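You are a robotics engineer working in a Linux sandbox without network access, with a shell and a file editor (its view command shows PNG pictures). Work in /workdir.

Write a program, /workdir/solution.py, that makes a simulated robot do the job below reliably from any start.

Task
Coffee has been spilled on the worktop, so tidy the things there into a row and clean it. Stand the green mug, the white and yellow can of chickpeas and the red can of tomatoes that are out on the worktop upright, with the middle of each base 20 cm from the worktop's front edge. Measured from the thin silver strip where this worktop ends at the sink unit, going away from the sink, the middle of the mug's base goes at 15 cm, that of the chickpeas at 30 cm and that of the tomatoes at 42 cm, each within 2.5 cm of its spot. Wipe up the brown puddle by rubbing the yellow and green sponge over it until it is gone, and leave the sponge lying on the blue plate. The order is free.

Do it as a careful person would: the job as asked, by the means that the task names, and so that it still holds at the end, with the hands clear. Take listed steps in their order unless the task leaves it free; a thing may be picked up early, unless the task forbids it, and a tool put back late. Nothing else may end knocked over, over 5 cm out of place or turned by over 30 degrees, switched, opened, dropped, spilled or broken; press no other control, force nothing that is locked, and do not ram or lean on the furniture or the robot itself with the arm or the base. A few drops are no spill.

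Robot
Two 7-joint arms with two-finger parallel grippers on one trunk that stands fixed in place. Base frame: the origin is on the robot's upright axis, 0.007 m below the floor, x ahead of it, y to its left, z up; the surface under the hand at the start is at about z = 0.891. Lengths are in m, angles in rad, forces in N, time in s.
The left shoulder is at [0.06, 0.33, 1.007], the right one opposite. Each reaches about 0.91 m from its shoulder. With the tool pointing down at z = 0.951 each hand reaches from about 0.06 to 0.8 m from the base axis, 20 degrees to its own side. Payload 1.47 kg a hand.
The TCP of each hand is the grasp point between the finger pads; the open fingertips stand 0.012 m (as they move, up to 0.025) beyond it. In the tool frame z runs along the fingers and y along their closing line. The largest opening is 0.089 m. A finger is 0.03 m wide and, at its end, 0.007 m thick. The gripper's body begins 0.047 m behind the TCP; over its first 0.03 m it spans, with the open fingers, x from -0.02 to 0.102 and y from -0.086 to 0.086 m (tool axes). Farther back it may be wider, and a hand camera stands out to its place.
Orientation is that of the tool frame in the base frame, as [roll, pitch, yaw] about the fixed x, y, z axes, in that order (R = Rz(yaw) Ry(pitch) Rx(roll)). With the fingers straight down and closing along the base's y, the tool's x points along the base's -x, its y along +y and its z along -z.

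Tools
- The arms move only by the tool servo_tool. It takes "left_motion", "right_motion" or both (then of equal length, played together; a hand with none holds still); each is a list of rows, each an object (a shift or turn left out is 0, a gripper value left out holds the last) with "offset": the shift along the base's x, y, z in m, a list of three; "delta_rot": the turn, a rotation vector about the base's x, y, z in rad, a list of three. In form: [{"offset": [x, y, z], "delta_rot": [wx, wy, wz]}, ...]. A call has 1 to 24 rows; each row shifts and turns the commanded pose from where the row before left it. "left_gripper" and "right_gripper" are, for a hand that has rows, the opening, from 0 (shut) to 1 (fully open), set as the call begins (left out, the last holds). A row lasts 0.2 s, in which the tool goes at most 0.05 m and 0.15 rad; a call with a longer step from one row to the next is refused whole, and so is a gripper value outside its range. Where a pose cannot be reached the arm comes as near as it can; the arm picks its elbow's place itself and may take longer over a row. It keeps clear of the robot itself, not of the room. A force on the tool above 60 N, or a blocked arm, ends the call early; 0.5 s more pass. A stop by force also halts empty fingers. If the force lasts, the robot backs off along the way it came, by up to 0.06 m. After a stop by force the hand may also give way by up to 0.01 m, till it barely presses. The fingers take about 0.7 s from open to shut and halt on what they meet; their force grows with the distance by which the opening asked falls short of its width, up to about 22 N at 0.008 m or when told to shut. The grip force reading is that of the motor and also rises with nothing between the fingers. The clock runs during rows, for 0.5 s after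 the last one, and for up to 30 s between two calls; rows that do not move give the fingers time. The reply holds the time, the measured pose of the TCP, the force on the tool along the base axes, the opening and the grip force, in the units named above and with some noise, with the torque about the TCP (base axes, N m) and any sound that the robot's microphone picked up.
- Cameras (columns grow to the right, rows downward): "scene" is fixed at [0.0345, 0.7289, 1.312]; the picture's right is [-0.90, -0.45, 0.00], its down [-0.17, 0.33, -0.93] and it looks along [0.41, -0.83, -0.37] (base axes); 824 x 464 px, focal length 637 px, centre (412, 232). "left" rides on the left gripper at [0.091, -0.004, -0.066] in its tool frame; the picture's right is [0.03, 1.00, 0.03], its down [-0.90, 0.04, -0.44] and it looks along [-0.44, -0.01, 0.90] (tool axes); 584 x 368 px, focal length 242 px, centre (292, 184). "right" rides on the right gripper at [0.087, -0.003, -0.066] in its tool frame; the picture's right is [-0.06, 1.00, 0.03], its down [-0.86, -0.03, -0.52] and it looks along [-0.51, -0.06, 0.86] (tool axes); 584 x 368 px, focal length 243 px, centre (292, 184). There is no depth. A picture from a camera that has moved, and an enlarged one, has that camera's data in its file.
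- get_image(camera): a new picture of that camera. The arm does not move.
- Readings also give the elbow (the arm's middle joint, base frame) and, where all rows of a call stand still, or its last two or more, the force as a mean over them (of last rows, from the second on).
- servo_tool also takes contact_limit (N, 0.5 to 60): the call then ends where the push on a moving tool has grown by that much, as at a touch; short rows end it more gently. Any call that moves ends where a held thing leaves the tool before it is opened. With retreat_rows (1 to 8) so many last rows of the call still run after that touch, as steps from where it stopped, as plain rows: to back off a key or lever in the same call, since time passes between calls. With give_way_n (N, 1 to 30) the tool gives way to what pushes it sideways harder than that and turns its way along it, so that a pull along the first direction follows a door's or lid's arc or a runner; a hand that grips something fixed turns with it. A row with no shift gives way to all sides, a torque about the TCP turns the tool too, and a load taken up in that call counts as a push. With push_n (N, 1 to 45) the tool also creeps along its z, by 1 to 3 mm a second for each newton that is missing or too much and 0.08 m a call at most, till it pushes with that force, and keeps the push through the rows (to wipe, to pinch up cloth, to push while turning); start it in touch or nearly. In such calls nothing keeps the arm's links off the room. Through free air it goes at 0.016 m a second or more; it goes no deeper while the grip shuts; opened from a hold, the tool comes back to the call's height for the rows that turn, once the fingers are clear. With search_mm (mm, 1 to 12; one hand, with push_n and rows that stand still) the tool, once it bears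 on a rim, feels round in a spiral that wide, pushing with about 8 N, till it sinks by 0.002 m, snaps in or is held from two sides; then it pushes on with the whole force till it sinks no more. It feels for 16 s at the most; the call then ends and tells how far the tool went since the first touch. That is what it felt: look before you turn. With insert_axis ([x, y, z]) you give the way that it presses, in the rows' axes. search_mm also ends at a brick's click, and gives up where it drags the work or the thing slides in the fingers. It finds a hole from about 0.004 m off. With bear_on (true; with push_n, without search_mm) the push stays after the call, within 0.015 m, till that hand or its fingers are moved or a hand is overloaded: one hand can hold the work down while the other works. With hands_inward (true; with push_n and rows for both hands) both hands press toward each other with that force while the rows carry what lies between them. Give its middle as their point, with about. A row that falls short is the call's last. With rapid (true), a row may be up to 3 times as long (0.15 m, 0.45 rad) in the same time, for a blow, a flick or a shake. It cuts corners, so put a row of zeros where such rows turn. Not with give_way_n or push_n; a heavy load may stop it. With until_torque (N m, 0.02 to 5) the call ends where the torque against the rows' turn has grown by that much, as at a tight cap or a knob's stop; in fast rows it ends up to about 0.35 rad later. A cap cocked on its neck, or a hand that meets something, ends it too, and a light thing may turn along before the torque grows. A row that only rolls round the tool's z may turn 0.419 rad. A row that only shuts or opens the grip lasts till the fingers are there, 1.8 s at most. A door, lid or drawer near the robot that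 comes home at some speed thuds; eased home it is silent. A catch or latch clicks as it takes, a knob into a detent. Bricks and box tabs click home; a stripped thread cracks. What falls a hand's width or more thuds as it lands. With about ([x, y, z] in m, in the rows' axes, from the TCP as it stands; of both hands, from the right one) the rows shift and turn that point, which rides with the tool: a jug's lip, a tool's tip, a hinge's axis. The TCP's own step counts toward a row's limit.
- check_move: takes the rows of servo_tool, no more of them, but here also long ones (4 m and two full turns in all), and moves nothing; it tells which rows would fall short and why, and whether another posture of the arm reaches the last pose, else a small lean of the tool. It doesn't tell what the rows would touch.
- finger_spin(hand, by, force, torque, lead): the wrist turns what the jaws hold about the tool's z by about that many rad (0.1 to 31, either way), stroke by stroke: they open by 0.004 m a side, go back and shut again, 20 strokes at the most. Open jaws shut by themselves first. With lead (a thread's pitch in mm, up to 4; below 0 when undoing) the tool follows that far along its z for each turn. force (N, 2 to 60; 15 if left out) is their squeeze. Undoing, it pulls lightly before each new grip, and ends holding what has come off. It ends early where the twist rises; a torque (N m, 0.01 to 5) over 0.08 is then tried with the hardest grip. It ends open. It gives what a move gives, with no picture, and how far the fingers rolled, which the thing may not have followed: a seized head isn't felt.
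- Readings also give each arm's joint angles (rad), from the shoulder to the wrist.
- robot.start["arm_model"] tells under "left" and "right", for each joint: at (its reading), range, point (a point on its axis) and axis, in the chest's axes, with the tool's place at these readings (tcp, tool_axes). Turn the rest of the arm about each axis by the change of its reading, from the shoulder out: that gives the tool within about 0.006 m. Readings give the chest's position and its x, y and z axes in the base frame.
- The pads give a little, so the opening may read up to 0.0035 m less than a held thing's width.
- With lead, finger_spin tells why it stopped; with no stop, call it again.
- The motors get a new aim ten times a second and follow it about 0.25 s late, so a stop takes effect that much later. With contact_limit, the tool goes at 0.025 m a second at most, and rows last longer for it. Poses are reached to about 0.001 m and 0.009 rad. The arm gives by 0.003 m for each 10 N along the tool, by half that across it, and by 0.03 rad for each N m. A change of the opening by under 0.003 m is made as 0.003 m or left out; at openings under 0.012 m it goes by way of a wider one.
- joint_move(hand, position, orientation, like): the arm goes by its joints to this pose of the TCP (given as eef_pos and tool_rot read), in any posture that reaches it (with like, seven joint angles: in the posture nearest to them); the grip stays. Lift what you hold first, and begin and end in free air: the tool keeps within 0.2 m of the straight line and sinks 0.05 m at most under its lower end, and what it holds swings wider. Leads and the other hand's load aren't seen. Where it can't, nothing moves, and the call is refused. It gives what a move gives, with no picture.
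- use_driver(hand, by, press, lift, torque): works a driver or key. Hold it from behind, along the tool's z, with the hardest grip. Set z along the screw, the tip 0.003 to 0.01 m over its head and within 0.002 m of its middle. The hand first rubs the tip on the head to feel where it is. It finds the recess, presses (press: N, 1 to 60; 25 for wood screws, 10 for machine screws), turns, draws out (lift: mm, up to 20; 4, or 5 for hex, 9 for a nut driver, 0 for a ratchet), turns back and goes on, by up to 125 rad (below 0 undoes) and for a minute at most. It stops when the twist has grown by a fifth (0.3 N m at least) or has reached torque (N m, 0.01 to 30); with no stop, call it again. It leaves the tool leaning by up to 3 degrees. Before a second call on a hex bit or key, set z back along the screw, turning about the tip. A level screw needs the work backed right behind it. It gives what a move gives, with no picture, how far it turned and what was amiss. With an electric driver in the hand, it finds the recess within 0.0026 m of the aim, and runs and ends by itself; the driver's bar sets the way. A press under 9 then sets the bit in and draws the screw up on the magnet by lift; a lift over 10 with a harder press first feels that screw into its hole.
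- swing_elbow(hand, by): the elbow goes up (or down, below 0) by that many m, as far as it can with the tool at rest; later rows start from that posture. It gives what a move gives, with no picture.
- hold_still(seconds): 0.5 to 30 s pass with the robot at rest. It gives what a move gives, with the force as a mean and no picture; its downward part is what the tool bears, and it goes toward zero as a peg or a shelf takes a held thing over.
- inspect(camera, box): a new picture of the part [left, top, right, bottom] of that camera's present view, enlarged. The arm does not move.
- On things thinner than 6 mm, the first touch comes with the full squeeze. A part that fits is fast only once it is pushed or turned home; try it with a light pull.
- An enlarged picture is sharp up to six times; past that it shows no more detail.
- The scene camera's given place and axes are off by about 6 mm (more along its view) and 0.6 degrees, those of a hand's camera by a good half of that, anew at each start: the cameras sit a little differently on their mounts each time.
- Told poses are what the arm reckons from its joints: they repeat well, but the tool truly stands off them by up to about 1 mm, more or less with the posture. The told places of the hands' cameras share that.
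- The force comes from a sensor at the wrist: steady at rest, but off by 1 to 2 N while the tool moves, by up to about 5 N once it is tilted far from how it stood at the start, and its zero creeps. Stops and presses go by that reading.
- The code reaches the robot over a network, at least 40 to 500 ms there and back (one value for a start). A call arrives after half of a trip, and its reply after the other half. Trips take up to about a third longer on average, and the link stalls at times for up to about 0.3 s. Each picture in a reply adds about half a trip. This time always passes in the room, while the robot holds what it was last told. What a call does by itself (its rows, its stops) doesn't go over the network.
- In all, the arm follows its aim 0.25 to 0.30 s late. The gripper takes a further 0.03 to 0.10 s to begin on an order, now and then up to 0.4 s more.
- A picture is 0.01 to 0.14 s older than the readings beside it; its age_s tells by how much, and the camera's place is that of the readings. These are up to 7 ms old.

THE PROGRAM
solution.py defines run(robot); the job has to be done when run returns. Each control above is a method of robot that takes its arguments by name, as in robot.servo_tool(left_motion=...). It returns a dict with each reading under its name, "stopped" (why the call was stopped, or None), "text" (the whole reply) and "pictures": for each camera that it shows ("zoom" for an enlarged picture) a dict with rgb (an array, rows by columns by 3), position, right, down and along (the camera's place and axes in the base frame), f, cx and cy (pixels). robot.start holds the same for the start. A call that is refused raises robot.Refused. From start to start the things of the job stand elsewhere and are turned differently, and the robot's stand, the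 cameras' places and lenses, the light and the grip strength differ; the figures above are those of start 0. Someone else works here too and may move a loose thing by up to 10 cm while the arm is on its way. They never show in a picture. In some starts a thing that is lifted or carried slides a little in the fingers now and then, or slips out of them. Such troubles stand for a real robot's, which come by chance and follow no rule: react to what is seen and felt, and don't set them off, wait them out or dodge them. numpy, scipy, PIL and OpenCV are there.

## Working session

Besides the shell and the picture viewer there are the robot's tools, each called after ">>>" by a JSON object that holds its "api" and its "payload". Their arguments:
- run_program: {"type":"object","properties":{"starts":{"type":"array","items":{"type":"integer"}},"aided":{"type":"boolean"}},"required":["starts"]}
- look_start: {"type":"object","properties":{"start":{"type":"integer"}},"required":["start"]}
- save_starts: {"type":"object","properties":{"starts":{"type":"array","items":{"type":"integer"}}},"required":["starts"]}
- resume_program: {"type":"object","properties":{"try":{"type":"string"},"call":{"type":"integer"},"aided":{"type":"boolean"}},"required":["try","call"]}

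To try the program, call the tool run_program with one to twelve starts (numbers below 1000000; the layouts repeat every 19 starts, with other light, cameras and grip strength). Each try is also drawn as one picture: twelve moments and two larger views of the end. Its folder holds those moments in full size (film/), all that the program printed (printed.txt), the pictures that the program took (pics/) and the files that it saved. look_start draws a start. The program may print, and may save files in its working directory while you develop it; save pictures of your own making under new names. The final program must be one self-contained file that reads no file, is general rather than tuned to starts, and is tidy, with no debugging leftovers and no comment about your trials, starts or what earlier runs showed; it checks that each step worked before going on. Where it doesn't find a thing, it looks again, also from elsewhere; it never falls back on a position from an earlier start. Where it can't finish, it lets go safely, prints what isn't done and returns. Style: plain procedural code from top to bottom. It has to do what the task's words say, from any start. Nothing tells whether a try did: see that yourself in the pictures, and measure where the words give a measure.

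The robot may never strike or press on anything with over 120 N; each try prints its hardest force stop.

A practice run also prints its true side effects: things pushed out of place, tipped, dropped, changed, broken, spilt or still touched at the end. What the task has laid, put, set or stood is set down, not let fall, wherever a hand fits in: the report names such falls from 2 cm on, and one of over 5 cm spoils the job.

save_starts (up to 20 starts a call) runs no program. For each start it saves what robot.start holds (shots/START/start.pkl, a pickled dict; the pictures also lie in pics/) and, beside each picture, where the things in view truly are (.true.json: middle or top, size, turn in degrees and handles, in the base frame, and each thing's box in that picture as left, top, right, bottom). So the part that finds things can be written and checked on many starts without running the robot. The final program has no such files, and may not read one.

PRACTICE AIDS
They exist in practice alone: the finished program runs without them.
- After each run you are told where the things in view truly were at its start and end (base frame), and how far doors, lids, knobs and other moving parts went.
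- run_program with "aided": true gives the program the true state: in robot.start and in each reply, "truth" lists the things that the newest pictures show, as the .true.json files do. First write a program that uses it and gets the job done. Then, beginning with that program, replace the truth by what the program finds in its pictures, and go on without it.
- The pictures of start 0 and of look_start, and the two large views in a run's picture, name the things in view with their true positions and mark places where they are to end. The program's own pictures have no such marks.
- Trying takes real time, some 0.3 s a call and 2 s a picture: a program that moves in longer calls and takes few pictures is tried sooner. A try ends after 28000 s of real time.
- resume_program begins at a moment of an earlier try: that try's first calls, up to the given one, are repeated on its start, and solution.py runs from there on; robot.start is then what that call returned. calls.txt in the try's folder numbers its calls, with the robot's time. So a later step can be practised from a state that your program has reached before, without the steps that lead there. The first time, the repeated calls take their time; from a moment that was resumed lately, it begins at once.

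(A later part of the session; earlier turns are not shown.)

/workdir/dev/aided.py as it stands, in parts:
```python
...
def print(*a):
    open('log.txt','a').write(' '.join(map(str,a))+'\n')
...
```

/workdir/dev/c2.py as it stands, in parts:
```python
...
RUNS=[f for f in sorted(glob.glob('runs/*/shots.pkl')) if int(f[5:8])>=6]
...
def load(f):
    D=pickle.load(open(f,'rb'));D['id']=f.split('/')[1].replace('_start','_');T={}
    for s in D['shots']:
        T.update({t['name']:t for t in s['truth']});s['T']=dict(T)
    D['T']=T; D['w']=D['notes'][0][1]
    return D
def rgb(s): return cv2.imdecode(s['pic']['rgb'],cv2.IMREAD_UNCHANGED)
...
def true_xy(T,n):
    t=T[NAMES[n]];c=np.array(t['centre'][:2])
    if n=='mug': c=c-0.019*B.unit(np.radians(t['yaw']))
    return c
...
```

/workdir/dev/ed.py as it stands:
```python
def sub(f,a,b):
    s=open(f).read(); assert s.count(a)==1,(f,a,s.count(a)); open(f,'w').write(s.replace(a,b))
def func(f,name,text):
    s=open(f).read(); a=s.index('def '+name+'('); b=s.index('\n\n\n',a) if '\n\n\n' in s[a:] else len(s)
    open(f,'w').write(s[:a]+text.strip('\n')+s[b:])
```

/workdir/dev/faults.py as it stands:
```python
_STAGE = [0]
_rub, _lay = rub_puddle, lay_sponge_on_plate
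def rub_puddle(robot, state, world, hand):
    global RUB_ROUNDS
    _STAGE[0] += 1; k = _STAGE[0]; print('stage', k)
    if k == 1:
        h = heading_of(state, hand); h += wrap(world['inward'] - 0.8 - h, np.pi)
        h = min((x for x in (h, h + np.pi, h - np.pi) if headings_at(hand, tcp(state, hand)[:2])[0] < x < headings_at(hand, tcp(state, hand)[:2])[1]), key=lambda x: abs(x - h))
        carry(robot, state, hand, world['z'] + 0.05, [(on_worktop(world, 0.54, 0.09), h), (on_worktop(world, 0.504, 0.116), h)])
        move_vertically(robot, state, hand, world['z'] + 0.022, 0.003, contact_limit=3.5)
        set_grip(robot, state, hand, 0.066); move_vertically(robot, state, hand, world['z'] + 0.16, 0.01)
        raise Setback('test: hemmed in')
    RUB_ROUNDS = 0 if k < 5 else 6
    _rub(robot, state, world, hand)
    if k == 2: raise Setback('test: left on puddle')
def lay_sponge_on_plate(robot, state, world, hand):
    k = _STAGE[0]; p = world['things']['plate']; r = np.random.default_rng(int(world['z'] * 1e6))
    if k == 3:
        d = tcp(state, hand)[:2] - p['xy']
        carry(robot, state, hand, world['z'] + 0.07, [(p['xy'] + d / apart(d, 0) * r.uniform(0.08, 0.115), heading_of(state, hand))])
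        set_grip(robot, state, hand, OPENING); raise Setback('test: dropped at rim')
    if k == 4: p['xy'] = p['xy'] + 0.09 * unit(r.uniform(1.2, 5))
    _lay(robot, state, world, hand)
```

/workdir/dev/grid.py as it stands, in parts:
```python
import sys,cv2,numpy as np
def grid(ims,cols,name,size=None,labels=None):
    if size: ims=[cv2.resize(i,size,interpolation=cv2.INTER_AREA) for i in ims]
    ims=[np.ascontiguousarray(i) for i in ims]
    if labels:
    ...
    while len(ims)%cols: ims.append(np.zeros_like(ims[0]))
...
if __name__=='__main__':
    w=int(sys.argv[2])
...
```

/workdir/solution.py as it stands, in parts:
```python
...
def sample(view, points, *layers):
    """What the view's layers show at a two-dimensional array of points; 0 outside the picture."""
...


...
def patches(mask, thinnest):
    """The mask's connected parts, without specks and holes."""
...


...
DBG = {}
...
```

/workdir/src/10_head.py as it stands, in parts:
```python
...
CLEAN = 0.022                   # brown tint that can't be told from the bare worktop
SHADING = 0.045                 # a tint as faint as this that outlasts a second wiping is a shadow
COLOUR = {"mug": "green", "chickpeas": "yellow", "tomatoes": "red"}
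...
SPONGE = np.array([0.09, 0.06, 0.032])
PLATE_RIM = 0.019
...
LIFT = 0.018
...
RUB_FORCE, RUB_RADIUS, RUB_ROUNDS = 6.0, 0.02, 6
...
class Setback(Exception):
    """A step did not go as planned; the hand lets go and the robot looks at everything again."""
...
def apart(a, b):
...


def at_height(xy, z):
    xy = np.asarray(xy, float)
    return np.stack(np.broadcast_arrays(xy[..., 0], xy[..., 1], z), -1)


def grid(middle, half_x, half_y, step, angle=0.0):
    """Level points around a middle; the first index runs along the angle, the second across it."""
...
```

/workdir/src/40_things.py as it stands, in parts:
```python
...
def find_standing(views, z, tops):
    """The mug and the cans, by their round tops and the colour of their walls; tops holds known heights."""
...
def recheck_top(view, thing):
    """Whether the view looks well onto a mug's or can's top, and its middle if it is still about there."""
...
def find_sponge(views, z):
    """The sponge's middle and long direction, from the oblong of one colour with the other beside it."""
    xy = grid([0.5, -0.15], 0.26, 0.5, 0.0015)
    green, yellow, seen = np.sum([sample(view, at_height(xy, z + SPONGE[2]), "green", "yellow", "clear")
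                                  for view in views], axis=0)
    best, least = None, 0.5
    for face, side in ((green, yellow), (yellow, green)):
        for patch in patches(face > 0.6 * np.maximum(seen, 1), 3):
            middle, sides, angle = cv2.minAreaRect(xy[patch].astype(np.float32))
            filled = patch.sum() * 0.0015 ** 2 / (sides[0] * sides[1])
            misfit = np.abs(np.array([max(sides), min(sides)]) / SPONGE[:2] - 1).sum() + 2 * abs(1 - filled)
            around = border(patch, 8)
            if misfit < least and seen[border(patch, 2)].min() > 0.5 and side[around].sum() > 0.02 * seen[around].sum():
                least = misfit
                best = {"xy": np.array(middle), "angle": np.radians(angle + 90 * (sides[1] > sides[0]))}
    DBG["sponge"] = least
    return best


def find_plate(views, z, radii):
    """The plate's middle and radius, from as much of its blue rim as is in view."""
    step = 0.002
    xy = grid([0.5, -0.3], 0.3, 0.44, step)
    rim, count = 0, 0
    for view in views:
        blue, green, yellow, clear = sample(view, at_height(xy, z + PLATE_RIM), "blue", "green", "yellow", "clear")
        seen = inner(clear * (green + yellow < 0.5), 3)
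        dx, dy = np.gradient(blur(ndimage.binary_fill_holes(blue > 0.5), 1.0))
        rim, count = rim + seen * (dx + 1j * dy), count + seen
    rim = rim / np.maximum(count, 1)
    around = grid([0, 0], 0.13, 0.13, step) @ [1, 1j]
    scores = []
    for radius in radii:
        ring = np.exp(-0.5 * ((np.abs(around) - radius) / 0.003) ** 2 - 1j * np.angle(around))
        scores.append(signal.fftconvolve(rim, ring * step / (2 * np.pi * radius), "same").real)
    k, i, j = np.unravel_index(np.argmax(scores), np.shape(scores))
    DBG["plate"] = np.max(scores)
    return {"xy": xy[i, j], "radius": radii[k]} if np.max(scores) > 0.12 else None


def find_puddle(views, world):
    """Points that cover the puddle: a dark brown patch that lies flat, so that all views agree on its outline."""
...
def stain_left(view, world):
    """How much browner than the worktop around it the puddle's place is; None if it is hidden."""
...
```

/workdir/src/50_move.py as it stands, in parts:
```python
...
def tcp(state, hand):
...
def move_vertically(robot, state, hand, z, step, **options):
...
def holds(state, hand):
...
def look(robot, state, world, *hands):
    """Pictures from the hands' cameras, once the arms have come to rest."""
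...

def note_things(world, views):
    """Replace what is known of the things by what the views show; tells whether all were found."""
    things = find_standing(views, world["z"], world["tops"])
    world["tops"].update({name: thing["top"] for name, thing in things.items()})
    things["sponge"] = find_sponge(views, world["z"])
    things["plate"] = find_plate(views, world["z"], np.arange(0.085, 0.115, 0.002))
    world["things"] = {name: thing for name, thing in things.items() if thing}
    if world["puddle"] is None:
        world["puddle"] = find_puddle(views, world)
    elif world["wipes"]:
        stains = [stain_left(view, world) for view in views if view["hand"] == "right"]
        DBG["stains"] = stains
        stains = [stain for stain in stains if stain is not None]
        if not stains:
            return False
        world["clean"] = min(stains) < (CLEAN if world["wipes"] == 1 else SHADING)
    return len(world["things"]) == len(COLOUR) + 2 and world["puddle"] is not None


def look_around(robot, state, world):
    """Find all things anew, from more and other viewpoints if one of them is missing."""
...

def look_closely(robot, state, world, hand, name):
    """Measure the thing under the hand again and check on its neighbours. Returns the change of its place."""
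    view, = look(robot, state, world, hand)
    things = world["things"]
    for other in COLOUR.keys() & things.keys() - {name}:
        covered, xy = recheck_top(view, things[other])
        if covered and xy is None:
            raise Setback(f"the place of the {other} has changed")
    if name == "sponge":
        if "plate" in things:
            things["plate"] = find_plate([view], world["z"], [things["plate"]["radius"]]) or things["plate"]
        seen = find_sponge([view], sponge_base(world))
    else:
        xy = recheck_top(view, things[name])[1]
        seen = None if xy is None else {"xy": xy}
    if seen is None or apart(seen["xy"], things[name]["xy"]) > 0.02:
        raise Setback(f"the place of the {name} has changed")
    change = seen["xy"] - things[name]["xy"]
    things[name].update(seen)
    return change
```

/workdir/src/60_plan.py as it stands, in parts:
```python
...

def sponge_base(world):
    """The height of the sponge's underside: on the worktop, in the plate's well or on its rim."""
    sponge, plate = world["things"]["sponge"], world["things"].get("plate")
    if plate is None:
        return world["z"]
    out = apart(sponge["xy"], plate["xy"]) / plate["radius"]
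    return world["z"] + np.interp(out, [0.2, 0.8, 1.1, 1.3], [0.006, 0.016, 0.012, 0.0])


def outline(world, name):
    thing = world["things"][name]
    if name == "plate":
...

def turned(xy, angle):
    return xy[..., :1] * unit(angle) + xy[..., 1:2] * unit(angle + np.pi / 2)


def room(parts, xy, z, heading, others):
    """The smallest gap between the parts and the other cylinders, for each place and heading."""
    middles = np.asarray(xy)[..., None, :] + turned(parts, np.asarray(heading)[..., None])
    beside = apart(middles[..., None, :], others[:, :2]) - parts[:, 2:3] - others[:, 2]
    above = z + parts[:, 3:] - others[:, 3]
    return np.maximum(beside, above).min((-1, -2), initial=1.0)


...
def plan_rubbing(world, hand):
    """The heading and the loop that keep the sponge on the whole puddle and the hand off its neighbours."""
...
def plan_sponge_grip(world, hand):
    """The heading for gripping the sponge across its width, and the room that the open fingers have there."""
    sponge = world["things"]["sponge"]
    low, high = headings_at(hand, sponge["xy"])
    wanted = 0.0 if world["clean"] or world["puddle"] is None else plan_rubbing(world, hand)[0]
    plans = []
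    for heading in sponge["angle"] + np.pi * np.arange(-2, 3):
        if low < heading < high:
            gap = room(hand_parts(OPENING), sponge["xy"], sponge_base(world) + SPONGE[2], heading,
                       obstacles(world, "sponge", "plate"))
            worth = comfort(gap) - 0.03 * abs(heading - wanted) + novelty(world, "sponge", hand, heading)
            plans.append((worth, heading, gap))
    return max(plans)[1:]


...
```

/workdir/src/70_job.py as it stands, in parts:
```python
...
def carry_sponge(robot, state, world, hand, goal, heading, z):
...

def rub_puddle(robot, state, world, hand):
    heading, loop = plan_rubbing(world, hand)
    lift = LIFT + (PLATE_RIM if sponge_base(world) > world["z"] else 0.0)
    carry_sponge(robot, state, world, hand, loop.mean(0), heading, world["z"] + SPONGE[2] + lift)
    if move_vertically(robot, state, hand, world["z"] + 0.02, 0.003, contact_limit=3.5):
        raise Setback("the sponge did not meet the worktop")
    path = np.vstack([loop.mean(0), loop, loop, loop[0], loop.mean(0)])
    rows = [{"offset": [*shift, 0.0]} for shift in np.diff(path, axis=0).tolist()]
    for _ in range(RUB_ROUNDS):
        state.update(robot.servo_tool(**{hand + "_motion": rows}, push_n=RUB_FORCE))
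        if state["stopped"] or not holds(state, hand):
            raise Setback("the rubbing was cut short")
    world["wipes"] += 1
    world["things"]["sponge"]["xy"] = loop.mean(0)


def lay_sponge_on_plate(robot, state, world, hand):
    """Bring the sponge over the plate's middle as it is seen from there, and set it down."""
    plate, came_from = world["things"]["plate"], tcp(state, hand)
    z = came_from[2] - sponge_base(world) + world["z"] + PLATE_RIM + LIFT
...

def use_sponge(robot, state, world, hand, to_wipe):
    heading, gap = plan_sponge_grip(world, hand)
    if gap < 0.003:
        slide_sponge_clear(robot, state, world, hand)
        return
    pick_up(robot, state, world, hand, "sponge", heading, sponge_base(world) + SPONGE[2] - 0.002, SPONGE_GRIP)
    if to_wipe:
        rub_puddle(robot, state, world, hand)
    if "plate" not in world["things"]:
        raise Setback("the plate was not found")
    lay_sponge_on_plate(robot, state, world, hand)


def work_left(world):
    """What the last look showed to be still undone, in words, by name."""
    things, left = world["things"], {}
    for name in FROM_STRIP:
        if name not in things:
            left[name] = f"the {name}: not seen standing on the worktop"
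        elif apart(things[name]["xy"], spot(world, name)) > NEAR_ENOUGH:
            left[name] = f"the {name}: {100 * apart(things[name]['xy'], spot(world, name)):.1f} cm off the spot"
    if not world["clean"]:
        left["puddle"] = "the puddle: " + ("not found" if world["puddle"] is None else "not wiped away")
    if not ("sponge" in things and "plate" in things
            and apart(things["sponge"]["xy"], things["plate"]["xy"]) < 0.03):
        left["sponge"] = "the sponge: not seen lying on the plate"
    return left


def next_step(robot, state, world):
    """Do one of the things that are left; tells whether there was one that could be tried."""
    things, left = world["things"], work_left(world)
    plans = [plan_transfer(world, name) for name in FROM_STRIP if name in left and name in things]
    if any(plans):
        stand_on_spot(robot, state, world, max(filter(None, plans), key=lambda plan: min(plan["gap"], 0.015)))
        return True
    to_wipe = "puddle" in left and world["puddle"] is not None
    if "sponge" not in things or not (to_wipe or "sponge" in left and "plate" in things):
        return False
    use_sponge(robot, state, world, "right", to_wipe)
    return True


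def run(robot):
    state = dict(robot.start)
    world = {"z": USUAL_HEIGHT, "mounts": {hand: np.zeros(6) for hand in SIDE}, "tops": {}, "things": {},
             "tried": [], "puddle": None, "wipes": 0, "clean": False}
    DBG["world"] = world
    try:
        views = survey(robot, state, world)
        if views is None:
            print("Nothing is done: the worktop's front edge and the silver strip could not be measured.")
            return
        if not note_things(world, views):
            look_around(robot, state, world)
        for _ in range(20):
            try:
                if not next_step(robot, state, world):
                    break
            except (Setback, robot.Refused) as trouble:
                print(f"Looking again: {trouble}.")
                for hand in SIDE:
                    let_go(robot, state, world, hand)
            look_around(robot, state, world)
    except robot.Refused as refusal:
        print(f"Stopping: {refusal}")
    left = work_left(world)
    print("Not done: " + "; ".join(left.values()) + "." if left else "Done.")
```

>>> {"api": "run_program", "payload": {"starts": [19,28,32,35], "aided": true}}

```text
start 19: the program ran to its end; ended at 636 s after 348 calls; force stops 0; side effects: none; picture: runs/009_start19/film.png
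truly, at the start (base frame, m): mug middle [0.421, 0.241, 0.937], turned -94.0 degrees; worktop end top [0.486, 0.074, 0.891], turned -94.0 degrees; can of chickpeas middle [0.397, 0.108, 0.944], turned -23.0 degrees; can of tomatoes middle [0.424, -0.063, 0.944], turned 36.0 degrees; sponge middle [0.374, -0.188, 0.907]; side plate middle [0.398, -0.432, 0.9], turned -45.0 degrees; kitchen scale tare button middle [0.675, 0.086, 0.909], slid to -0.0 (shut 0.0, open 0.002); seasoning dish middle [0.664, -0.068, 0.913], turned -99.0 degrees; cheese bowl middle [0.743, -0.227, 0.923], turned -73.0 degrees
truly, at the end (base frame, m): mug middle [0.567, 0.146, 0.937], turned -95.0 degrees; worktop end top [0.486, 0.074, 0.891], turned -94.0 degrees; can of chickpeas middle [0.555, 0.013, 0.944], turned -22.0 degrees; can of tomatoes middle [0.547, -0.105, 0.944], turned 36.0 degrees; sponge middle [0.4, -0.433, 0.913]; side plate middle [0.398, -0.432, 0.9], turned -45.0 degrees; seasoning dish middle [0.664, -0.068, 0.913], turned -99.0 degrees; kitchen scale tare button middle [0.675, 0.086, 0.909], slid to -0.0 (shut 0.0, open 0.002); cheese bowl middle [0.743, -0.227, 0.923], turned -73.0 degrees; kitchen scale middle [0.751, 0.152, 0.899], turned -82.0 degrees
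truly, parts that move: kitchen scale tare button slides from 0 (shut) to 2 (open) mm: -0 at the start, -0 to -0 on the way, -0 at the end; top drawer slides from 0 (shut) to 466 (open) mm: 0 at the start, 0 to 0 on the way, 0 at the end; minus key slides from 0 (shut) to 1 (open) mm: -0 at the start, -0 to -0 on the way, -0 at the end; top pan unit pan drawer slides from 0 (shut) to 466 (open) mm: 0 at the start, 0 to 0 on the way, 0 at the end
stage 1
Looking again: test: hemmed in.
stage 2
Looking again: test: left on puddle.
stage 3
Looking again: test: dropped at rim.
stage 4
stage 5
Done.

start 28: the program ran to its end; ended at 795 s after 586 calls; force stops 0; side effects: sponge was laid on the spill, not wiped over it; picture: runs/009_start28/film.png
truly, at the start (base frame, m): mug middle [0.48, 0.363, 0.957], turned -85.0 degrees; worktop end top [0.528, 0.229, 0.909], turned -85.0 degrees; can of chickpeas middle [0.463, 0.191, 0.968], turned 95.0 degrees; can of tomatoes middle [0.497, 0.058, 0.967], turned -95.0 degrees; sponge middle [0.475, -0.067, 0.925]; side plate middle [0.569, -0.274, 0.919], turned -100.0 degrees
truly, at the end (base frame, m): mug middle [0.589, 0.321, 0.957], turned -85.0 degrees; worktop end top [0.528, 0.229, 0.909], turned -85.0 degrees; can of chickpeas middle [0.601, 0.192, 0.968], turned 94.0 degrees; can of tomatoes middle [0.611, 0.072, 0.967], turned -95.0 degrees; sponge middle [0.58, -0.2, 0.941]; side plate middle [0.568, -0.273, 0.919], turned -101.0 degrees; kitchen scale tare button middle [0.683, 0.353, 0.928], slid to -0.0 (shut 0.0, open 0.002); seasoning dish middle [0.74, 0.226, 0.932], turned -72.0 degrees; cheese bowl middle [0.792, -0.012, 0.942], turned -68.0 degrees; kitchen scale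 middle [0.778, 0.396, 0.918], turned -98.0 degrees
truly, parts that move: kitchen scale tare button slides from 0 (shut) to 2 (open) mm: -0 at the start, -0 to -0 on the way, -0 at the end; top drawer slides from 0 (shut) to 484 (open) mm: 0 at the start, 0 to 0 on the way, 0 at the end; second drawer slides from 0 (shut) to 484 (open) mm: 0 at the start, 0 to 0 on the way, 0 at the end; top pan unit pan drawer slides from 0 (shut) to 484 (open) mm: 0 at the start, 0 to 0 on the way, 0 at the end; minus key slides from 0 (shut) to 2 (open) mm: -0 at the start, -0 to -0 on the way, -0 at the end; plus key slides from 0 (shut) to 2 (open) mm: -0 at the start, -0 to -0 on the way, -0 at the end; heat key slides from 0 (shut) to 2 (open) mm: -0 at the start, -0 to -0 on the way, -0 at the end
Looking again: the place of the chickpeas has changed.
stage 1
Looking again: test: hemmed in.
stage 2
Looking again: test: left on puddle.
stage 3
Looking again: test: dropped at rim.
Looking again: test: dropped at rim.
Looking again: test: dropped at rim.
Looking again: test: dropped at rim.
Looking again: the place of the sponge has changed.
Looking again: the place of the sponge has changed.
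Looking again: test: dropped at rim.
Looking again: the place of the sponge has changed.
Looking again: test: dropped at rim.
Looking again: test: dropped at rim.
Looking again: test: dropped at rim.
Looking again: test: dropped at rim.
Looking again: the place of the sponge has changed.
Not done: the sponge: not seen lying on the plate.

start 32: the program ran to its end; ended at 802 s after 541 calls; force stops 0; side effects: sponge was laid on the spill, not wiped over it; picture: runs/009_start32/film.png
truly, at the start (base frame, m): mug middle [0.452, 0.326, 0.952], turned -95.0 degrees; worktop end top [0.481, 0.153, 0.904], turned -95.0 degrees; can of chickpeas middle [0.405, 0.14, 0.96], turned -132.0 degrees; can of tomatoes middle [0.385, -0.002, 0.964], turned -41.0 degrees; sponge middle [0.377, -0.157, 0.921]; side plate middle [0.424, -0.334, 0.914], turned -82.0 degrees; cheese bowl middle [0.667, -0.137, 0.937], turned -65.0 degrees; seasoning dish middle [0.667, 0.081, 0.927], turned -128.0 degrees
truly, at the end (base frame, m): mug middle [0.56, 0.231, 0.952], turned -95.0 degrees; worktop end top [0.481, 0.153, 0.904], turned -95.0 degrees; can of chickpeas middle [0.548, 0.101, 0.96], turned -132.0 degrees; can of tomatoes middle [0.537, -0.018, 0.964], turned -41.0 degrees; sponge middle [0.472, -0.237, 0.938]; side plate middle [0.423, -0.333, 0.914], turned -83.0 degrees; cheese bowl middle [0.667, -0.137, 0.937], turned -65.0 degrees; seasoning dish middle [0.667, 0.081, 0.927], turned -128.0 degrees
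truly, parts that move: kitchen scale tare button slides from 0 (shut) to 2 (open) mm: -0 at the start, -0 to -0 on the way, -0 at the end; minus key slides from 0 (shut) to 2 (open) mm: -0 at the start, -0 to -0 on the way, -0 at the end; top drawer slides from 0 (shut) to 475 (open) mm: 0 at the start, 0 to 0 on the way, 0 at the end; plus key slides from 0 (shut) to 2 (open) mm: -0 at the start, -0 to -0 on the way, -0 at the end; top pan unit pan drawer slides from 0 (shut) to 475 (open) mm: 0 at the start, 0 to 0 on the way, 0 at the end; second drawer slides from 0 (shut) to 475 (open) mm: 0 at the start, 0 to 0 on the way, 0 at the end
stage 1
Looking again: test: hemmed in.
stage 2
Looking again: test: left on puddle.
stage 3
Looking again: test: dropped at rim.
Looking again: test: dropped at rim.
Looking again: test: dropped at rim.
Looking again: test: dropped at rim.
Looking again: the place of the sponge has changed.
Looking again: the place of the sponge has changed.
Looking again: the place of the sponge has changed.
Looking again: the place of the sponge has changed.
Looking again: the place of the sponge has changed.
Looking again: the place of the sponge has changed.
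Looking again: the place of the sponge has changed.
Looking again: the place of the sponge has changed.
Looking again: the place of the sponge has changed.
Looking again: the place of the sponge has changed.
Not done: the sponge: not seen lying on the plate.

start 35: the program ran to its end; ended at 817 s after 591 calls; force stops 0; side effects: sponge was laid on the spill, not wiped over it; picture: runs/009_start35/film.png
truly, at the start (base frame, m): mug middle [0.501, 0.233, 0.951], turned -96.0 degrees; worktop end top [0.509, 0.051, 0.904], turned -96.0 degrees; can of chickpeas middle [0.455, 0.011, 0.957], turned 162.0 degrees; can of tomatoes middle [0.435, -0.082, 0.962], turned -96.0 degrees; sponge middle [0.38, -0.204, 0.92]; side plate middle [0.439, -0.462, 0.914], turned -102.0 degrees; kitchen scale tare button middle [0.711, 0.058, 0.923], slid to -0.0 (shut 0.0, open 0.002)
truly, at the end (base frame, m): mug middle [0.59, 0.128, 0.951], turned -95.0 degrees; worktop end top [0.509, 0.051, 0.904], turned -96.0 degrees; can of chickpeas middle [0.576, -0.007, 0.957], turned 163.0 degrees; can of tomatoes middle [0.565, -0.126, 0.962], turned -96.0 degrees; sponge middle [0.491, -0.36, 0.935]; side plate middle [0.439, -0.462, 0.914], turned -102.0 degrees; seasoning dish middle [0.72, -0.057, 0.927], turned -86.0 degrees; cheese bowl middle [0.772, -0.252, 0.937], turned -100.0 degrees
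truly, parts that move: kitchen scale tare button slides from 0 (shut) to 2 (open) mm: -0 at the start, -0 to -0 on the way, -0 at the end; top drawer slides from 0 (shut) to 475 (open) mm: 0 at the start, 0 to 0 on the way, 0 at the end; minus key slides from 0 (shut) to 2 (open) mm: -0 at the start, -0 to -0 on the way, -0 at the end; plus key slides from 0 (shut) to 2 (open) mm: -0 at the start, -0 to -0 on the way, -0 at the end; heat key slides from 0 (shut) to 2 (open) mm: -0 at the start, -0 to -0 on the way, -0 at the end; second drawer slides from 0 (shut) to 475 (open) mm: 0 at the start, 0 to 0 on the way, 0 at the end; top pan unit pan drawer slides from 0 (shut) to 475 (open) mm: 0 at the start, 0 to 0 on the way, 0 at the end; power key slides from 0 (shut) to 2 (open) mm: -0 at the start, -0 to -0 on the way, -0 at the end
stage 1
Looking again: test: hemmed in.
stage 2
Looking again: test: left on puddle.
stage 3
Looking again: test: dropped at rim.
Looking again: the place of the sponge has changed.
Looking again: the place of the sponge has changed.
Looking again: the place of the sponge has changed.
Looking again: the place of the sponge has changed.
Looking again: the place of the sponge has changed.
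Looking again: the place of the sponge has changed.
Looking again: the place of the sponge has changed.
Looking again: the place of the sponge has changed.
Looking again: the place of the sponge has changed.
Looking again: the place of the sponge has changed.
Looking again: the place of the sponge has changed.
Looking again: the place of the sponge has changed.
Looking again: the place of the sponge has changed.
Not done: the puddle: not wiped away; the sponge: not seen lying on the plate.
```

```bash
cd /workdir && python3 dev/score.py runs/009_* | grep -v '^==' | cut -c1-420; cat > dev/t_v.py <<'EOF'
from c2 import *
ims=[];lab=[]
for k in (28,32,35):
    D=load(f'runs/009_start{k}/shots.pkl');S=D['shots'];ok={c[0] for c in D['close']}
    bad=[i for i,s in enumerate(S) if 'look_closely' in s['tag'] and i not in ok and s['hand']=='right' and i>45]
    print(k,[(i,round(S[i]['pos'][2]-D['w']['z'],2)) for i in bad],S[bad[-1]]['T']['sponge'])
    for i in (bad[0],bad[-1],len(S)-3): ims.append(rgb(S[i])[...,::-1]);lab.append(f'{k} {i}')
sheet(ims,3,'dev/g.png',(480,302),lab)
EOF
python3 dev/t_v.py; grep -E 'slide_sp|find_plate.* 0\.0s|lay_sponge' runs/009_start19/log.txt | cut -c1-170
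```

```text
  stains [[None, None, None], [None, None, None, None, None, None], [None, None, None, None, None, None], [0.584, 0.489, 0.498], [0.558, 0.484, 0.48], [0.007, 0.008, 0.007]] found YYYYYYYYYYYY cal (2052, 2113) dz 0.2 edge 0.40 strip 0.68
  z -0.8 s 0.983 corner [-0.4  3.3] end mug [-0.8  3.9] t0 chi [1.7 0.8] t0 tom [-0.   1.1] t0 sp [ 2. -1.]
  tops -4.6 -7.3 -5.7 close m0.4 m2.1 c0.6 c0.7 t2.1 t1.2 s0.9 s0.8 s1.9 s1.0 s1.7 s2.0 s3.4 s0.1 s2.6 s1.0 s2.0
  stains [[None, None, None], [None, None, None, None, None, None], [None, None, None, None, None, None], [None, 0.007, 0.008], [None, 0.006, 0.006], [None, 0.007, 0.008], [None, 0.006, 0.007], [None, 0.006, 0.006], [None, 0.008, 0.007], [None, 0.008, 0.007], [None, 0.006, 0.007], [None, 0.007, 0.007], [None, 0.008, 0.008], [None, 0.007, 0.008], [None, 0.007, 0.006], [None, 0.006, 0.007]] found YYYYYYYYYYYYYYYYYYYYYY
  z -0.8 s 1.020 corner [-1.6  1.4] end mug [-0.4  1.3] t0 chi [-1.9  2. ] t0 tom [-1.5  1.5] t0 sp [12. 73.]
  tops -4.3 -4.8 -6.4 close m0.8 m0.3 c0.7 c1.1 t1.2 t0.7 s0.6 s1.1 s0.6 s1.5 s2.4 s1.3 s2.2 s1.9 s3.0 s2.5 s2.0 s3.6 s3.1 s3.1 s3.3 s3.0 s4.3 s3.2 s3.6 s4.3 s2.5 s3.0 s2.9 s4.0 s3.4 s3.9 s2.8
  stains [[None, None, None], [None, None, None, None, None, None], [None, None, None, None, None, None], [0.006, 0.017, 0.051], [0.006, 0.018, 0.045], [0.005, 0.019, 0.084], [None, None, 0.015], [None, None, 0.017], [None, None, 0.018], [None, None, 0.018], [None, None, 0.016], [None, None, 0.018], [None, None, 0.018], [None, None, 0.017], [None, None, 0.016], [None, None, 0.015], [None, 0.019, 0.016]] found YYYYYYY
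  z 0.6 s 1.000 corner [-3.7  3.2] end mug [-3.6  1.9] t0 chi [-4.   1.3] t0 tom [-4.5  0.7] t0 sp [49. 96.]
  tops -4.6 -5.1 -3.4 close m1.7 m1.3 c1.7 c1.2 t0.7 t0.8 s1.5 s1.0 s1.9 s1.5 s2.1 s1.6 s2.1 s0.5 s2.6 s0.8 s2.6 s1.8 s3.4 s3.3 s2.2 s2.6 s1.3 s1.3
  stains [[None, None, None], [None, None, None, None, None, None], [None, None, None, None, None, None], [0.088, 0.088, 0.09], [0.087, 0.088, 0.092], [0.088, 0.086, 0.091], [0.085, 0.086, 0.09], [0.086, 0.085, 0.093], [0.084, 0.086, 0.086], [0.086, 0.084, 0.093], [0.086, 0.087, 0.091], [0.084, 0.08, 0.091], [0.084, 0.086, 0.091], [0.086, 0.088, 0.091], [0.088, 0.089, 0.091], [0.088, 0.089, 0.091], [0.086, 0.088, 0.0
  z 0.1 s 1.000 corner [0.2 1.4] end mug [-4.   2.2] t0 chi [0.7 2.7] t0 tom [0.2 4.2] t0 sp [ 52. 102.]
  tops -4.4 -5.7 -4.2 close m1.4 m2.9 c2.5 c2.5 t1.4 t1.8 s0.8 s1.6 s1.9 s1.5 s2.3 s1.0 s1.6 s4.4 s4.6 s4.6 s5.1 s4.8 s5.1 s4.8 s5.2 s4.5 s5.5 s4.8 s5.0 s4.7
28 [(123, 0.08), (131, 0.08), (147, 0.08), (187, 0.08)] {'name': 'sponge', 'centre': [0.58, -0.2, 0.941], 'corners': [[0.631, -0.175, 0.939], [0.541, -0.159, 0.939], [0.529, -0.224, 0.943], [0.619, -0.241, 0.943]], 'top_z': 0.967}
32 [(116, 0.08), (123, 0.16), (131, 0.08), (138, 0.16), (146, 0.08), (153, 0.16), (161, 0.08), (168, 0.16), (176, 0.08), (183, 0.16)] {'name': 'sponge', 'centre': [0.472, -0.237, 0.938], 'corners': [[0.506, -0.281, 0.935], [0.497, -0.188, 0.928], [0.438, -0.193, 0.94], [0.448, -0.286, 0.947]], 'top_z': 0.971}
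35 [(116, 0.08), (124, 0.08), (132, 0.08), (140, 0.08), (148, 0.08), (156, 0.08), (164, 0.08), (172, 0.08), (180, 0.08), (188, 0.08), (196, 0.08), (204, 0.08), (212, 0.08)] {'name': 'sponge', 'centre': [0.491, -0.36, 0.935], 'corners': [[0.542, -0.377, 0.947], [0.492, -0.305, 0.928], [0.44, -0.343, 0.923], [0.49, -0.415, 0.941]], 'top_z': 0.966}
   # find_plate [37] 0.0s [ 0.398 -0.432] 0.41
   # find_plate [38] 0.0s [ 0.398 -0.43 ] 0.20
241.8 use_sponge/slide_sponge_clear/approach/move r [0.4577, -0.1812, 1.0501] -0.21 F[0.0, 0.5, 0.1] w 0.0888 0.2 
   # find_plate [45] 0.0s [ 0.398 -0.43 ] 0.39
245.4 use_sponge/slide_sponge_clear/set_grip r [0.4574, -0.1814, 1.05] -0.21 F[0.1, 0.5, -0.4] w 0.0 15.6 
251.0 use_sponge/slide_sponge_clear/move_vertically r [0.4576, -0.1812, 0.9565] -0.21 F[0.3, 0.2, 0.2] w 0.0 15.9 
253.0 use_sponge/slide_sponge_clear/move_vertically r [0.4582, -0.1809, 0.9444] -0.21 F[-0.1, 0.5, 2.0] w 0.0 15.7 stopped in row 6 (right hand): TOUCH
255.8 use_sponge/slide_sponge_clear r [0.4235, -0.2076, 0.941] -0.21 F[2.9, 2.3, 4.5] w 0.0 15.7 
258.8 use_sponge/slide_sponge_clear/move_vertically r [0.421, -0.2094, 1.0464] -0.21 F[0.5, 0.4, -0.3] w 0.0 16.0 
260.4 use_sponge/slide_sponge_clear/let_go/set_grip r [0.421, -0.2094, 1.0461] -0.21 F[0.3, 0.3, -0.5] w 0.0888 0.2 
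   # find_plate [52] 0.0s [ 0.398 -0.432] 0.61
   # find_plate [53] 0.0s [ 0.398 -0.432] 0.17
   # find_plate [84] 0.0s [ 0.396 -0.43 ] 0.28
   # find_plate [85] 0.0s [ 0.4   -0.432] 0.18
426.5 use_sponge/lay_sponge_on_plate/carry/move_vertically r [0.5087, -0.2489, 0.96] 2.22 F[0.2, 0.1, -0.9] w 0.0448 6.8 
432.3 use_sponge/lay_sponge_on_plate/carry/move r [0.4462, -0.3541, 0.9598] 2.22 F[0.5, 0.6, -0.6] w 0.0448 6.5 
433.8 use_sponge/lay_sponge_on_plate/set_grip r [0.4464, -0.3543, 0.9597] 2.22 F[0.3, 0.6, -0.2] w 0.0888 0.2 
   # find_plate [92] 0.0s [ 0.398 -0.432] 0.53
   # find_plate [93] 0.0s [ 0.396 -0.434] 0.35
487.1 use_sponge/lay_sponge_on_plate/lay_sponge_on_plate/carry_sponge/carry/move_vertically r [0.5081, -0.2489, 0.9555] 2.21 F[0.0, 0.6, -0.9] w 0.0456 6.8 
496.5 use_sponge/lay_sponge_on_plate/lay_sponge_on_plate/carry_sponge/carry/move r [0.3323, -0.372, 0.9544] 2.21 F[0.0, 0.4, -0.6] w 0.0456 7.4 
   # find_plate [94] 0.0s [ 0.4   -0.434] 0.30
499.4 use_sponge/lay_sponge_on_plate/lay_sponge_on_plate/carry_sponge/carry/move_vertically r [0.3324, -0.3718, 0.9567] 2.22 F[0.1, 0.8, -0.5] w 0.0456 7.7 
503.9 use_sponge/lay_sponge_on_plate/lay_sponge_on_plate/carry_sponge/carry/move r [0.4004, -0.4341, 0.9547] 2.20 F[-0.1, 0.6, -0.8] w 0.0456 7.3 
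   # find_plate [95] 0.0s [ 0.398 -0.432] 0.39
509.1 use_sponge/lay_sponge_on_plate/lay_sponge_on_plate/let_go/move_vertically r [0.4006, -0.4341, 0.9245] 2.21 F[-0.1, 0.7, 1.1] w 0.046 7.4 stopped in row 13 (right ha
510.5 use_sponge/lay_sponge_on_plate/lay_sponge_on_plate/let_go/set_grip r [0.4004, -0.434, 0.9242] 2.21 F[0.2, 0.6, -0.4] w 0.0888 0.1 
513.6 use_sponge/lay_sponge_on_plate/lay_sponge_on_plate/let_go/move_vertically r [0.3999, -0.4334, 1.0512] 2.21 F[-0.1, 0.3, -0.4] w 0.0888 0.0 
   # find_plate [102] 0.0s [ 0.396 -0.432] 0.63
   # find_plate [103] 0.0s [ 0.398 -0.432] 0.41
600.4 use_sponge/lay_sponge_on_plate/lay_sponge_on_plate/carry_sponge/carry/move_vertically r [0.5088, -0.2494, 0.9522] 2.22 F[0.0, 0.3, -0.4] w 0.0452 6.6 
609.9 use_sponge/lay_sponge_on_plate/lay_sponge_on_plate/carry_sponge/carry/move r [0.3986, -0.4319, 0.9567] 2.22 F[0.0, 0.9, -0.3] w 0.0452 6.9 
   # find_plate [104] 0.0s [ 0.398 -0.432] 0.41
614.8 use_sponge/lay_sponge_on_plate/lay_sponge_on_plate/let_go/move_vertically r [0.3991, -0.4317, 0.9283] 2.22 F[-0.2, 1.1, 1.5] w 0.0452 7.5 stopped in row 12 (right h
616.3 use_sponge/lay_sponge_on_plate/lay_sponge_on_plate/let_go/set_grip r [0.3987, -0.4316, 0.928] 2.22 F[0.0, 0.7, -0.1] w 0.0888 0.0 
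619.3 use_sponge/lay_sponge_on_plate/lay_sponge_on_plate/let_go/move_vertically r [0.3982, -0.4321, 1.0501] 2.22 F[-0.3, 0.3, -0.1] w 0.0888 0.0 
```

View /workdir/dev/g.png

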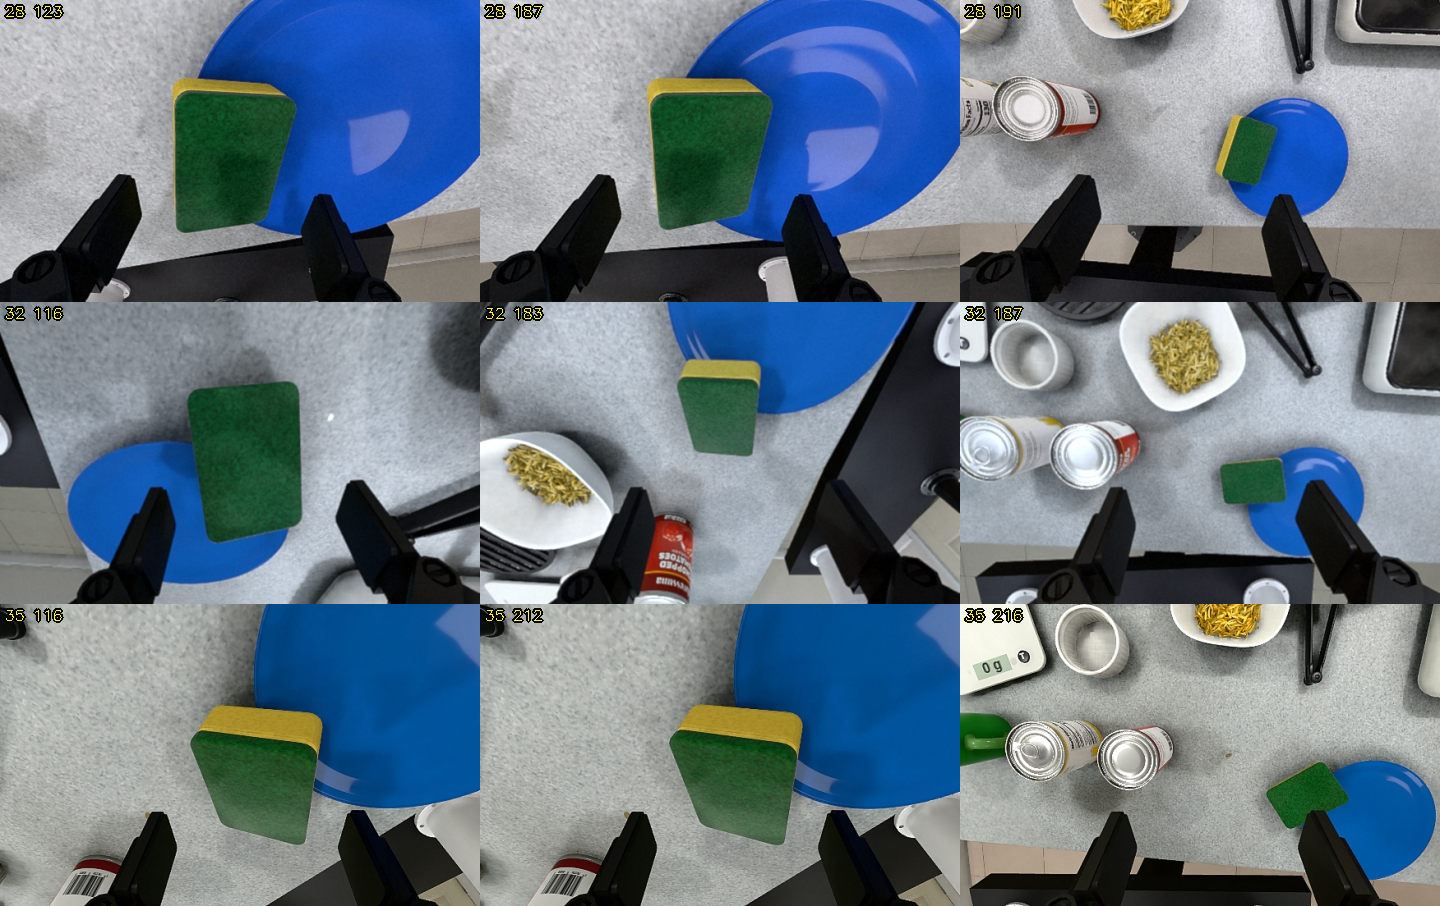

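```bash
cd /workdir && grep -E 'note_things|look_closely' runs/009_start28/log.txt | cut -c1-150 | sed -n 4,8p; PYTHONPATH=dev python3 - <<'EOF'
from ed import *
sub('src/40_things.py','''    for face, side in ((green, yellow), (yellow, green)):''','''    for colour, face, side in (("green", green, yellow), ("yellow", yellow, green)):''')
sub('src/40_things.py','''                best = {"xy": np.array(middle), "angle": np.radians(angle + 90 * (sides[1] > sides[0]))}''','''                best = {"xy": np.array(middle), "angle": np.radians(angle + 90 * (sides[1] > sides[0])), "up": colour}''')
sub('src/40_things.py','''def find_plate(''','''def recheck_sponge(view, sponge, z):
    """The middle of the sponge's upper face, level or not, if it is still about where it was."""
    xy = grid(sponge["xy"], 0.09, 0.09, 0.0015)
    face, = sample(view, at_height(xy, z), sponge["up"])
    for patch in patches(face > 0.5, 3):
        if apart(xy[patch].mean(0), sponge["xy"]) < 0.02 and patch.sum() * 0.0015 ** 2 > 0.4 * SPONGE[0] * SPONGE[1]:
            return xy[patch].mean(0)
    return None


def find_plate(''')
func('src/50_move.py','look_closely','''
def look_closely(robot, state, world, hand, name):
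    """Measure the thing under the hand again and check on its neighbours. Returns the change of its place."""
    view, = look(robot, state, world, hand)
    things = world["things"]
    for other in COLOUR.keys() & things.keys() - {name}:
        covered, xy = recheck_top(view, things[other])
        if covered and xy is None:
            raise Setback(f"the place of the {other} has changed")
    if name == "sponge":
        if "plate" in things:
            things["plate"] = find_plate([view], world["z"], [things["plate"]["radius"]]) or things["plate"]
        xy = recheck_sponge(view, things[name], sponge_base(world) + SPONGE[2])
    else:
        xy = recheck_top(view, things[name])[1]
    if xy is None:
        raise Setback(f"the place of the {name} has changed")
    change = xy - things[name]["xy"]
    things[name]["xy"] = xy
    return change
''')
func('src/50_move.py','note_things','''
def note_things(world, views):
    """Replace what is known of the things by what the views show; tells whether they showed everything."""
    things = find_standing(views, world["z"], world["tops"])
    world["tops"].update({name: thing["top"] for name, thing in things.items()})
    things["sponge"] = find_sponge(views, world["z"]) or find_sponge(views, world["z"] + PLATE_RIM)
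    things["plate"] = find_plate(views, world["z"], np.arange(0.085, 0.115, 0.002))
    world["things"] = {name: thing for name, thing in things.items() if thing}
    if world["spill"] == "not found":
        world["puddle"] = find_puddle(views, world)
        if world["puddle"] is not None:
            world["spill"] = "still there"
    elif world["wipes"] and world["spill"] != "gone":
        stains = [stain_left(view, world) for view in views if view["hand"] == "right"]
        DBG["stains"] = stains
        stains = [stain for stain in stains if stain is not None]
        if stains:
            world["spill"] = "gone" if min(stains) < (CLEAN if world["wipes"] == 1 else SHADING) else "still there"
    return len(world["things"]) == len(COLOUR) + 2 and world["spill"] in ("gone", "still there")
''')
func('src/60_plan.py','sponge_base','''
def sponge_base(world):
    """The height of the middle of the sponge's underside: on the worktop, in the plate's well or on its rim."""
    sponge, plate = world["things"]["sponge"], world["things"].get("plate")
    if plate is None:
        return world["z"]
    offset = np.abs(turned(plate["xy"] - sponge["xy"], -sponge["angle"]))
    if apart(np.maximum(offset - SPONGE[:2] / 2, 0), 0) > plate["radius"] - 0.006:
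        return world["z"]
    return world["z"] + np.interp(apart(offset, 0) / plate["radius"], [0.2, 0.7, 1.1, 1.5], [0.006, 0.016, 0.016, 0.008])
''')
sub('src/60_plan.py','''    wanted = 0.0 if world["clean"] or world["puddle"] is None else plan_rubbing(world, hand)[0]''','''    wanted = plan_rubbing(world, hand)[0] if world["spill"] == "still there" else 0.0''')
s=open('src/60_plan.py').read(); a=s.index('def turned('); b=s.index('def room('); t=s[a:b]; open('src/60_plan.py','w').write(s[:a]+s[b:])
sub('src/10_head.py','def at_height(',t+'def at_height(')
func('src/70_job.py','rub_puddle','''
def rub_puddle(robot, state, world, hand):
    """Set the sponge down at the near side of the puddle and rub it round and round under a steady push."""
    heading, loop = plan_rubbing(world, hand)
    loop = np.roll(loop, -np.argmin(apart(loop, tcp(state, hand)[:2])), axis=0)
    lift = LIFT + (PLATE_RIM if sponge_base(world) > world["z"] else 0.0)
    carry_sponge(robot, state, world, hand, loop[0], heading, world["z"] + SPONGE[2] + lift)
    if move_vertically(robot, state, hand, world["z"] + 0.02, 0.003, contact_limit=3.5):
        raise Setback("the sponge did not meet the worktop")
    rows = [{"offset": [*shift, 0.0]} for shift in np.diff(np.vstack([loop, loop, loop[0]]), axis=0).tolist()]
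    for _ in range(RUB_ROUNDS):
        if not holds(state, hand):
            raise Setback("the sponge came out of the fingers")
        state.update(robot.servo_tool(**{hand + "_motion": rows}, push_n=RUB_FORCE))
        if state["stopped"]:
            raise Setback("the rubbing was cut short")
    world.update(wipes=world["wipes"] + 1, spill="rubbed, but not seen to be gone")
    world["things"]["sponge"].update(xy=loop[0], angle=heading)
''')
sub('src/70_job.py','def use_sponge(robot, state, world, hand, to_wipe):','def use_sponge(robot, state, world, hand):')
sub('src/70_job.py','''    if to_wipe:
        rub_puddle''','''    if world["spill"] == "still there":
        rub_puddle''')
sub('src/70_job.py','''    if not world["clean"]:
        left["puddle"] = "the puddle: " + ("not found" if world["puddle"] is None else "not wiped away")''','''    if world["spill"] != "gone":
        left["puddle"] = "the puddle: " + world["spill"]''')
sub('src/70_job.py','''    to_wipe = "puddle" in left and world["puddle"] is not None
    if "sponge" not in things or not (to_wipe or "sponge" in left and "plate" in things):
        return False
    use_sponge(robot, state, world, "right", to_wipe)
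    return True''','''    if "sponge" in things and (world["spill"] == "still there" or "sponge" in left and "plate" in things):
        use_sponge(robot, state, world, "right")
        return True
    return False''')
sub('src/70_job.py','''"tried": [], "puddle": None, "wipes": 0, "clean": False}''','''"tried": [], "spill": "not found", "wipes": 0}''')
sub('dev/faults.py','''    _STAGE[0] += 1; k = _STAGE[0]; print('stage', k)
    if k == 1:''','''    k = _STAGE[0]
    if k == 1:''')
sub('dev/faults.py','''    RUB_ROUNDS = 0 if k < 5 else 6
    _rub(robot, state, world, hand)
    if k == 2: raise Setback('test: left on puddle')''','''    if k in (3, 4): return
    RUB_ROUNDS = 0 if k < 5 else 6
    _rub(robot, state, world, hand)
    if k == 2: world.update(wipes=0, spill='still there'); raise Setback('test: left on puddle')
_pick = pick_up
def pick_up(robot, state, world, hand, name, *a):
    _pick(robot, state, world, hand, name, *a)
    if name == 'sponge': _STAGE[0] += 1; print('stage', _STAGE[0])''')
sub('dev/faults.py','''    if k == 3:
        d =''','''    if k in (4, 5):
        d =''')
sub('dev/faults.py','''d = tcp(state, hand)[:2] - p['xy']''','''d = world['puddle'].mean(0) - p['xy']''')
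sub('dev/faults.py','r.uniform(0.08, 0.115)','(r.uniform(0.1, 0.13) if k == 4 else r.uniform(0.085, 0.115))')
sub('dev/faults.py','''    if k == 4: p['xy']''','''    if k == 3: p['xy']''')
EOF
cat > dev/t_s2.py <<'EOF'
from c2 import *
from scipy.spatial.transform import Rotation
np.set_printoptions(precision=0)
for f in RUNS:
    D=load(f);out=[]
    for i,s in enumerate(D['shots']):
        if 'look_closely' in s['tag'] and 'sponge' in s['tag'] and i<135:
            w=copy.deepcopy([x for x in D['notes'] if x[0]<=i][-1][1]);sp=w['things']['sponge'];sp['up']='green'
            xy=B.recheck_sponge(view(D,i),sp,B.sponge_base(w)+0.032);R=Rotation.from_euler('xyz',s['rot']).as_matrix()[:2,:2]
            out.append('None' if xy is None else f"{1000*(xy-true_xy(s['T'],'sponge'))@R}{1000*(B.sponge_base(w)+0.016-s['T']['sponge']['centre'][2]):.0f}")
    print(D['id'],*out)
EOF
python3 dev/t_s2.py; cat src/*.py dev/faults.py dev/tail.py > solution.py && python3 -c "import solution"
```

```text
   # note_things [20] 0.7s True mug [0.5874 0.3397] 0.41 tomatoes [0.497  0.0569] 0.48 chickpeas [0.4628 0.1906] 0.51 sponge [ 0.4753 -0.0675] 0.37 pl
   # note_things [27] 0.5s True mug [0.5877 0.3397] 0.41 chickpeas [0.4395 0.2492] 0.55 tomatoes [0.497  0.0573] 0.49 sponge [ 0.476  -0.0675] 0.31 pl
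   # look_closely [28] 0.1s chickpeas [0.4412 0.2484] change [ 0.0017 -0.0009] score 0.58
   # look_closely [29] 0.1s chickpeas [0.4407 0.248 ] change [-0.0005 -0.0004] score 0.58
   # note_things [35] 0.6s True mug [0.5875 0.3398] 0.41 chickpeas [0.6028 0.1923] 0.55 tomatoes [0.4971 0.0574] 0.49 sponge [ 0.476  -0.0675] 0.31 pl
006_10 [ 2. -0.]-1 [ 1. -0.]-1
006_18 [1. 0.]-0 [ 2. -0.]-0
006_4 [ 1. -0.]-0 [1. 0.]-0
007_11 [ 0. -0.]1 [1. 0.]1
007_12 [ 0. -1.]-0 [ 1. -0.]-0
007_14 [2. 1.]1 [2. 1.]1
007_15 [ 2. -0.]-1 [ 2. -0.]-1
007_17 [ 1. -1.]-1 [ 2. -1.]-1
007_20 [2. 0.]-1 [ 3. -0.]-1
007_21 [1. 0.]0 [2. 0.]0
007_22 [ 2. -1.]-1 [ 3. -1.]-1
007_24 [ 0. -0.]0 [1. 0.]0
007_6 [ 2. -1.]1 [ 3. -0.]1
007_7 [2. 0.]-0 [3. 0.]-0
007_8 [1. 0.]-1 [ 2. -0.]-1
009_19 [ 1. -0.]-1 [1. 0.]-1 [ 2. -0.]-1 [1. 0.]-1 [2. 0.]-1 [2. 0.]-1 [4. 0.]-1 [ 0. -0.]-4 [-0. -0.]-4 [1. 0.]-1 [ 2. -0.]-1
009_28 [ 1. -0.]-1 [ 2. -0.]-1 [0. 0.]-1 [ 2. -0.]-1 [ 2. -0.]-1 [ 2. -0.]-1 [2. 0.]-1 [1. 1.]-1 [-1.  0.]-1 [ 2. -1.]-2 [ 4. -0.]-2 [ 1. -2.]-2 [ 2. -0.]-2 [0. 2.]-2 [-1.  0.]-2 [ 1. -2.]-2 [3. 0.]-2
009_32 [ 2. -0.]-0 [ 2. -0.]-0 [ 2. -0.]-0 [ 2. -0.]-0 [ 2. -0.]-0 [2. 0.]-0 [ 3. -0.]-0 [ 0. -0.]-3 [ 1. -0.]-3 [0. 1.]-3 [-1.  0.]-3 [-1.  1.]-3 [-1.  0.]-3 [-0.  2.]-1 [-5.  1.]-1 [ 6. -1.]-1 [0. 2.]-1 [-5.  1.]-1
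009_35 [1. 1.]0 [2. 0.]0 [ 2. -0.]0 [ 2. -0.]0 [ 2. -0.]0 [1. 1.]0 [2. 1.]0 [ 3. -2.]0 [19. -3.]0 [0. 3.]0 [-4.  1.]0 [ 3. -2.]0 [18. -2.]0
```

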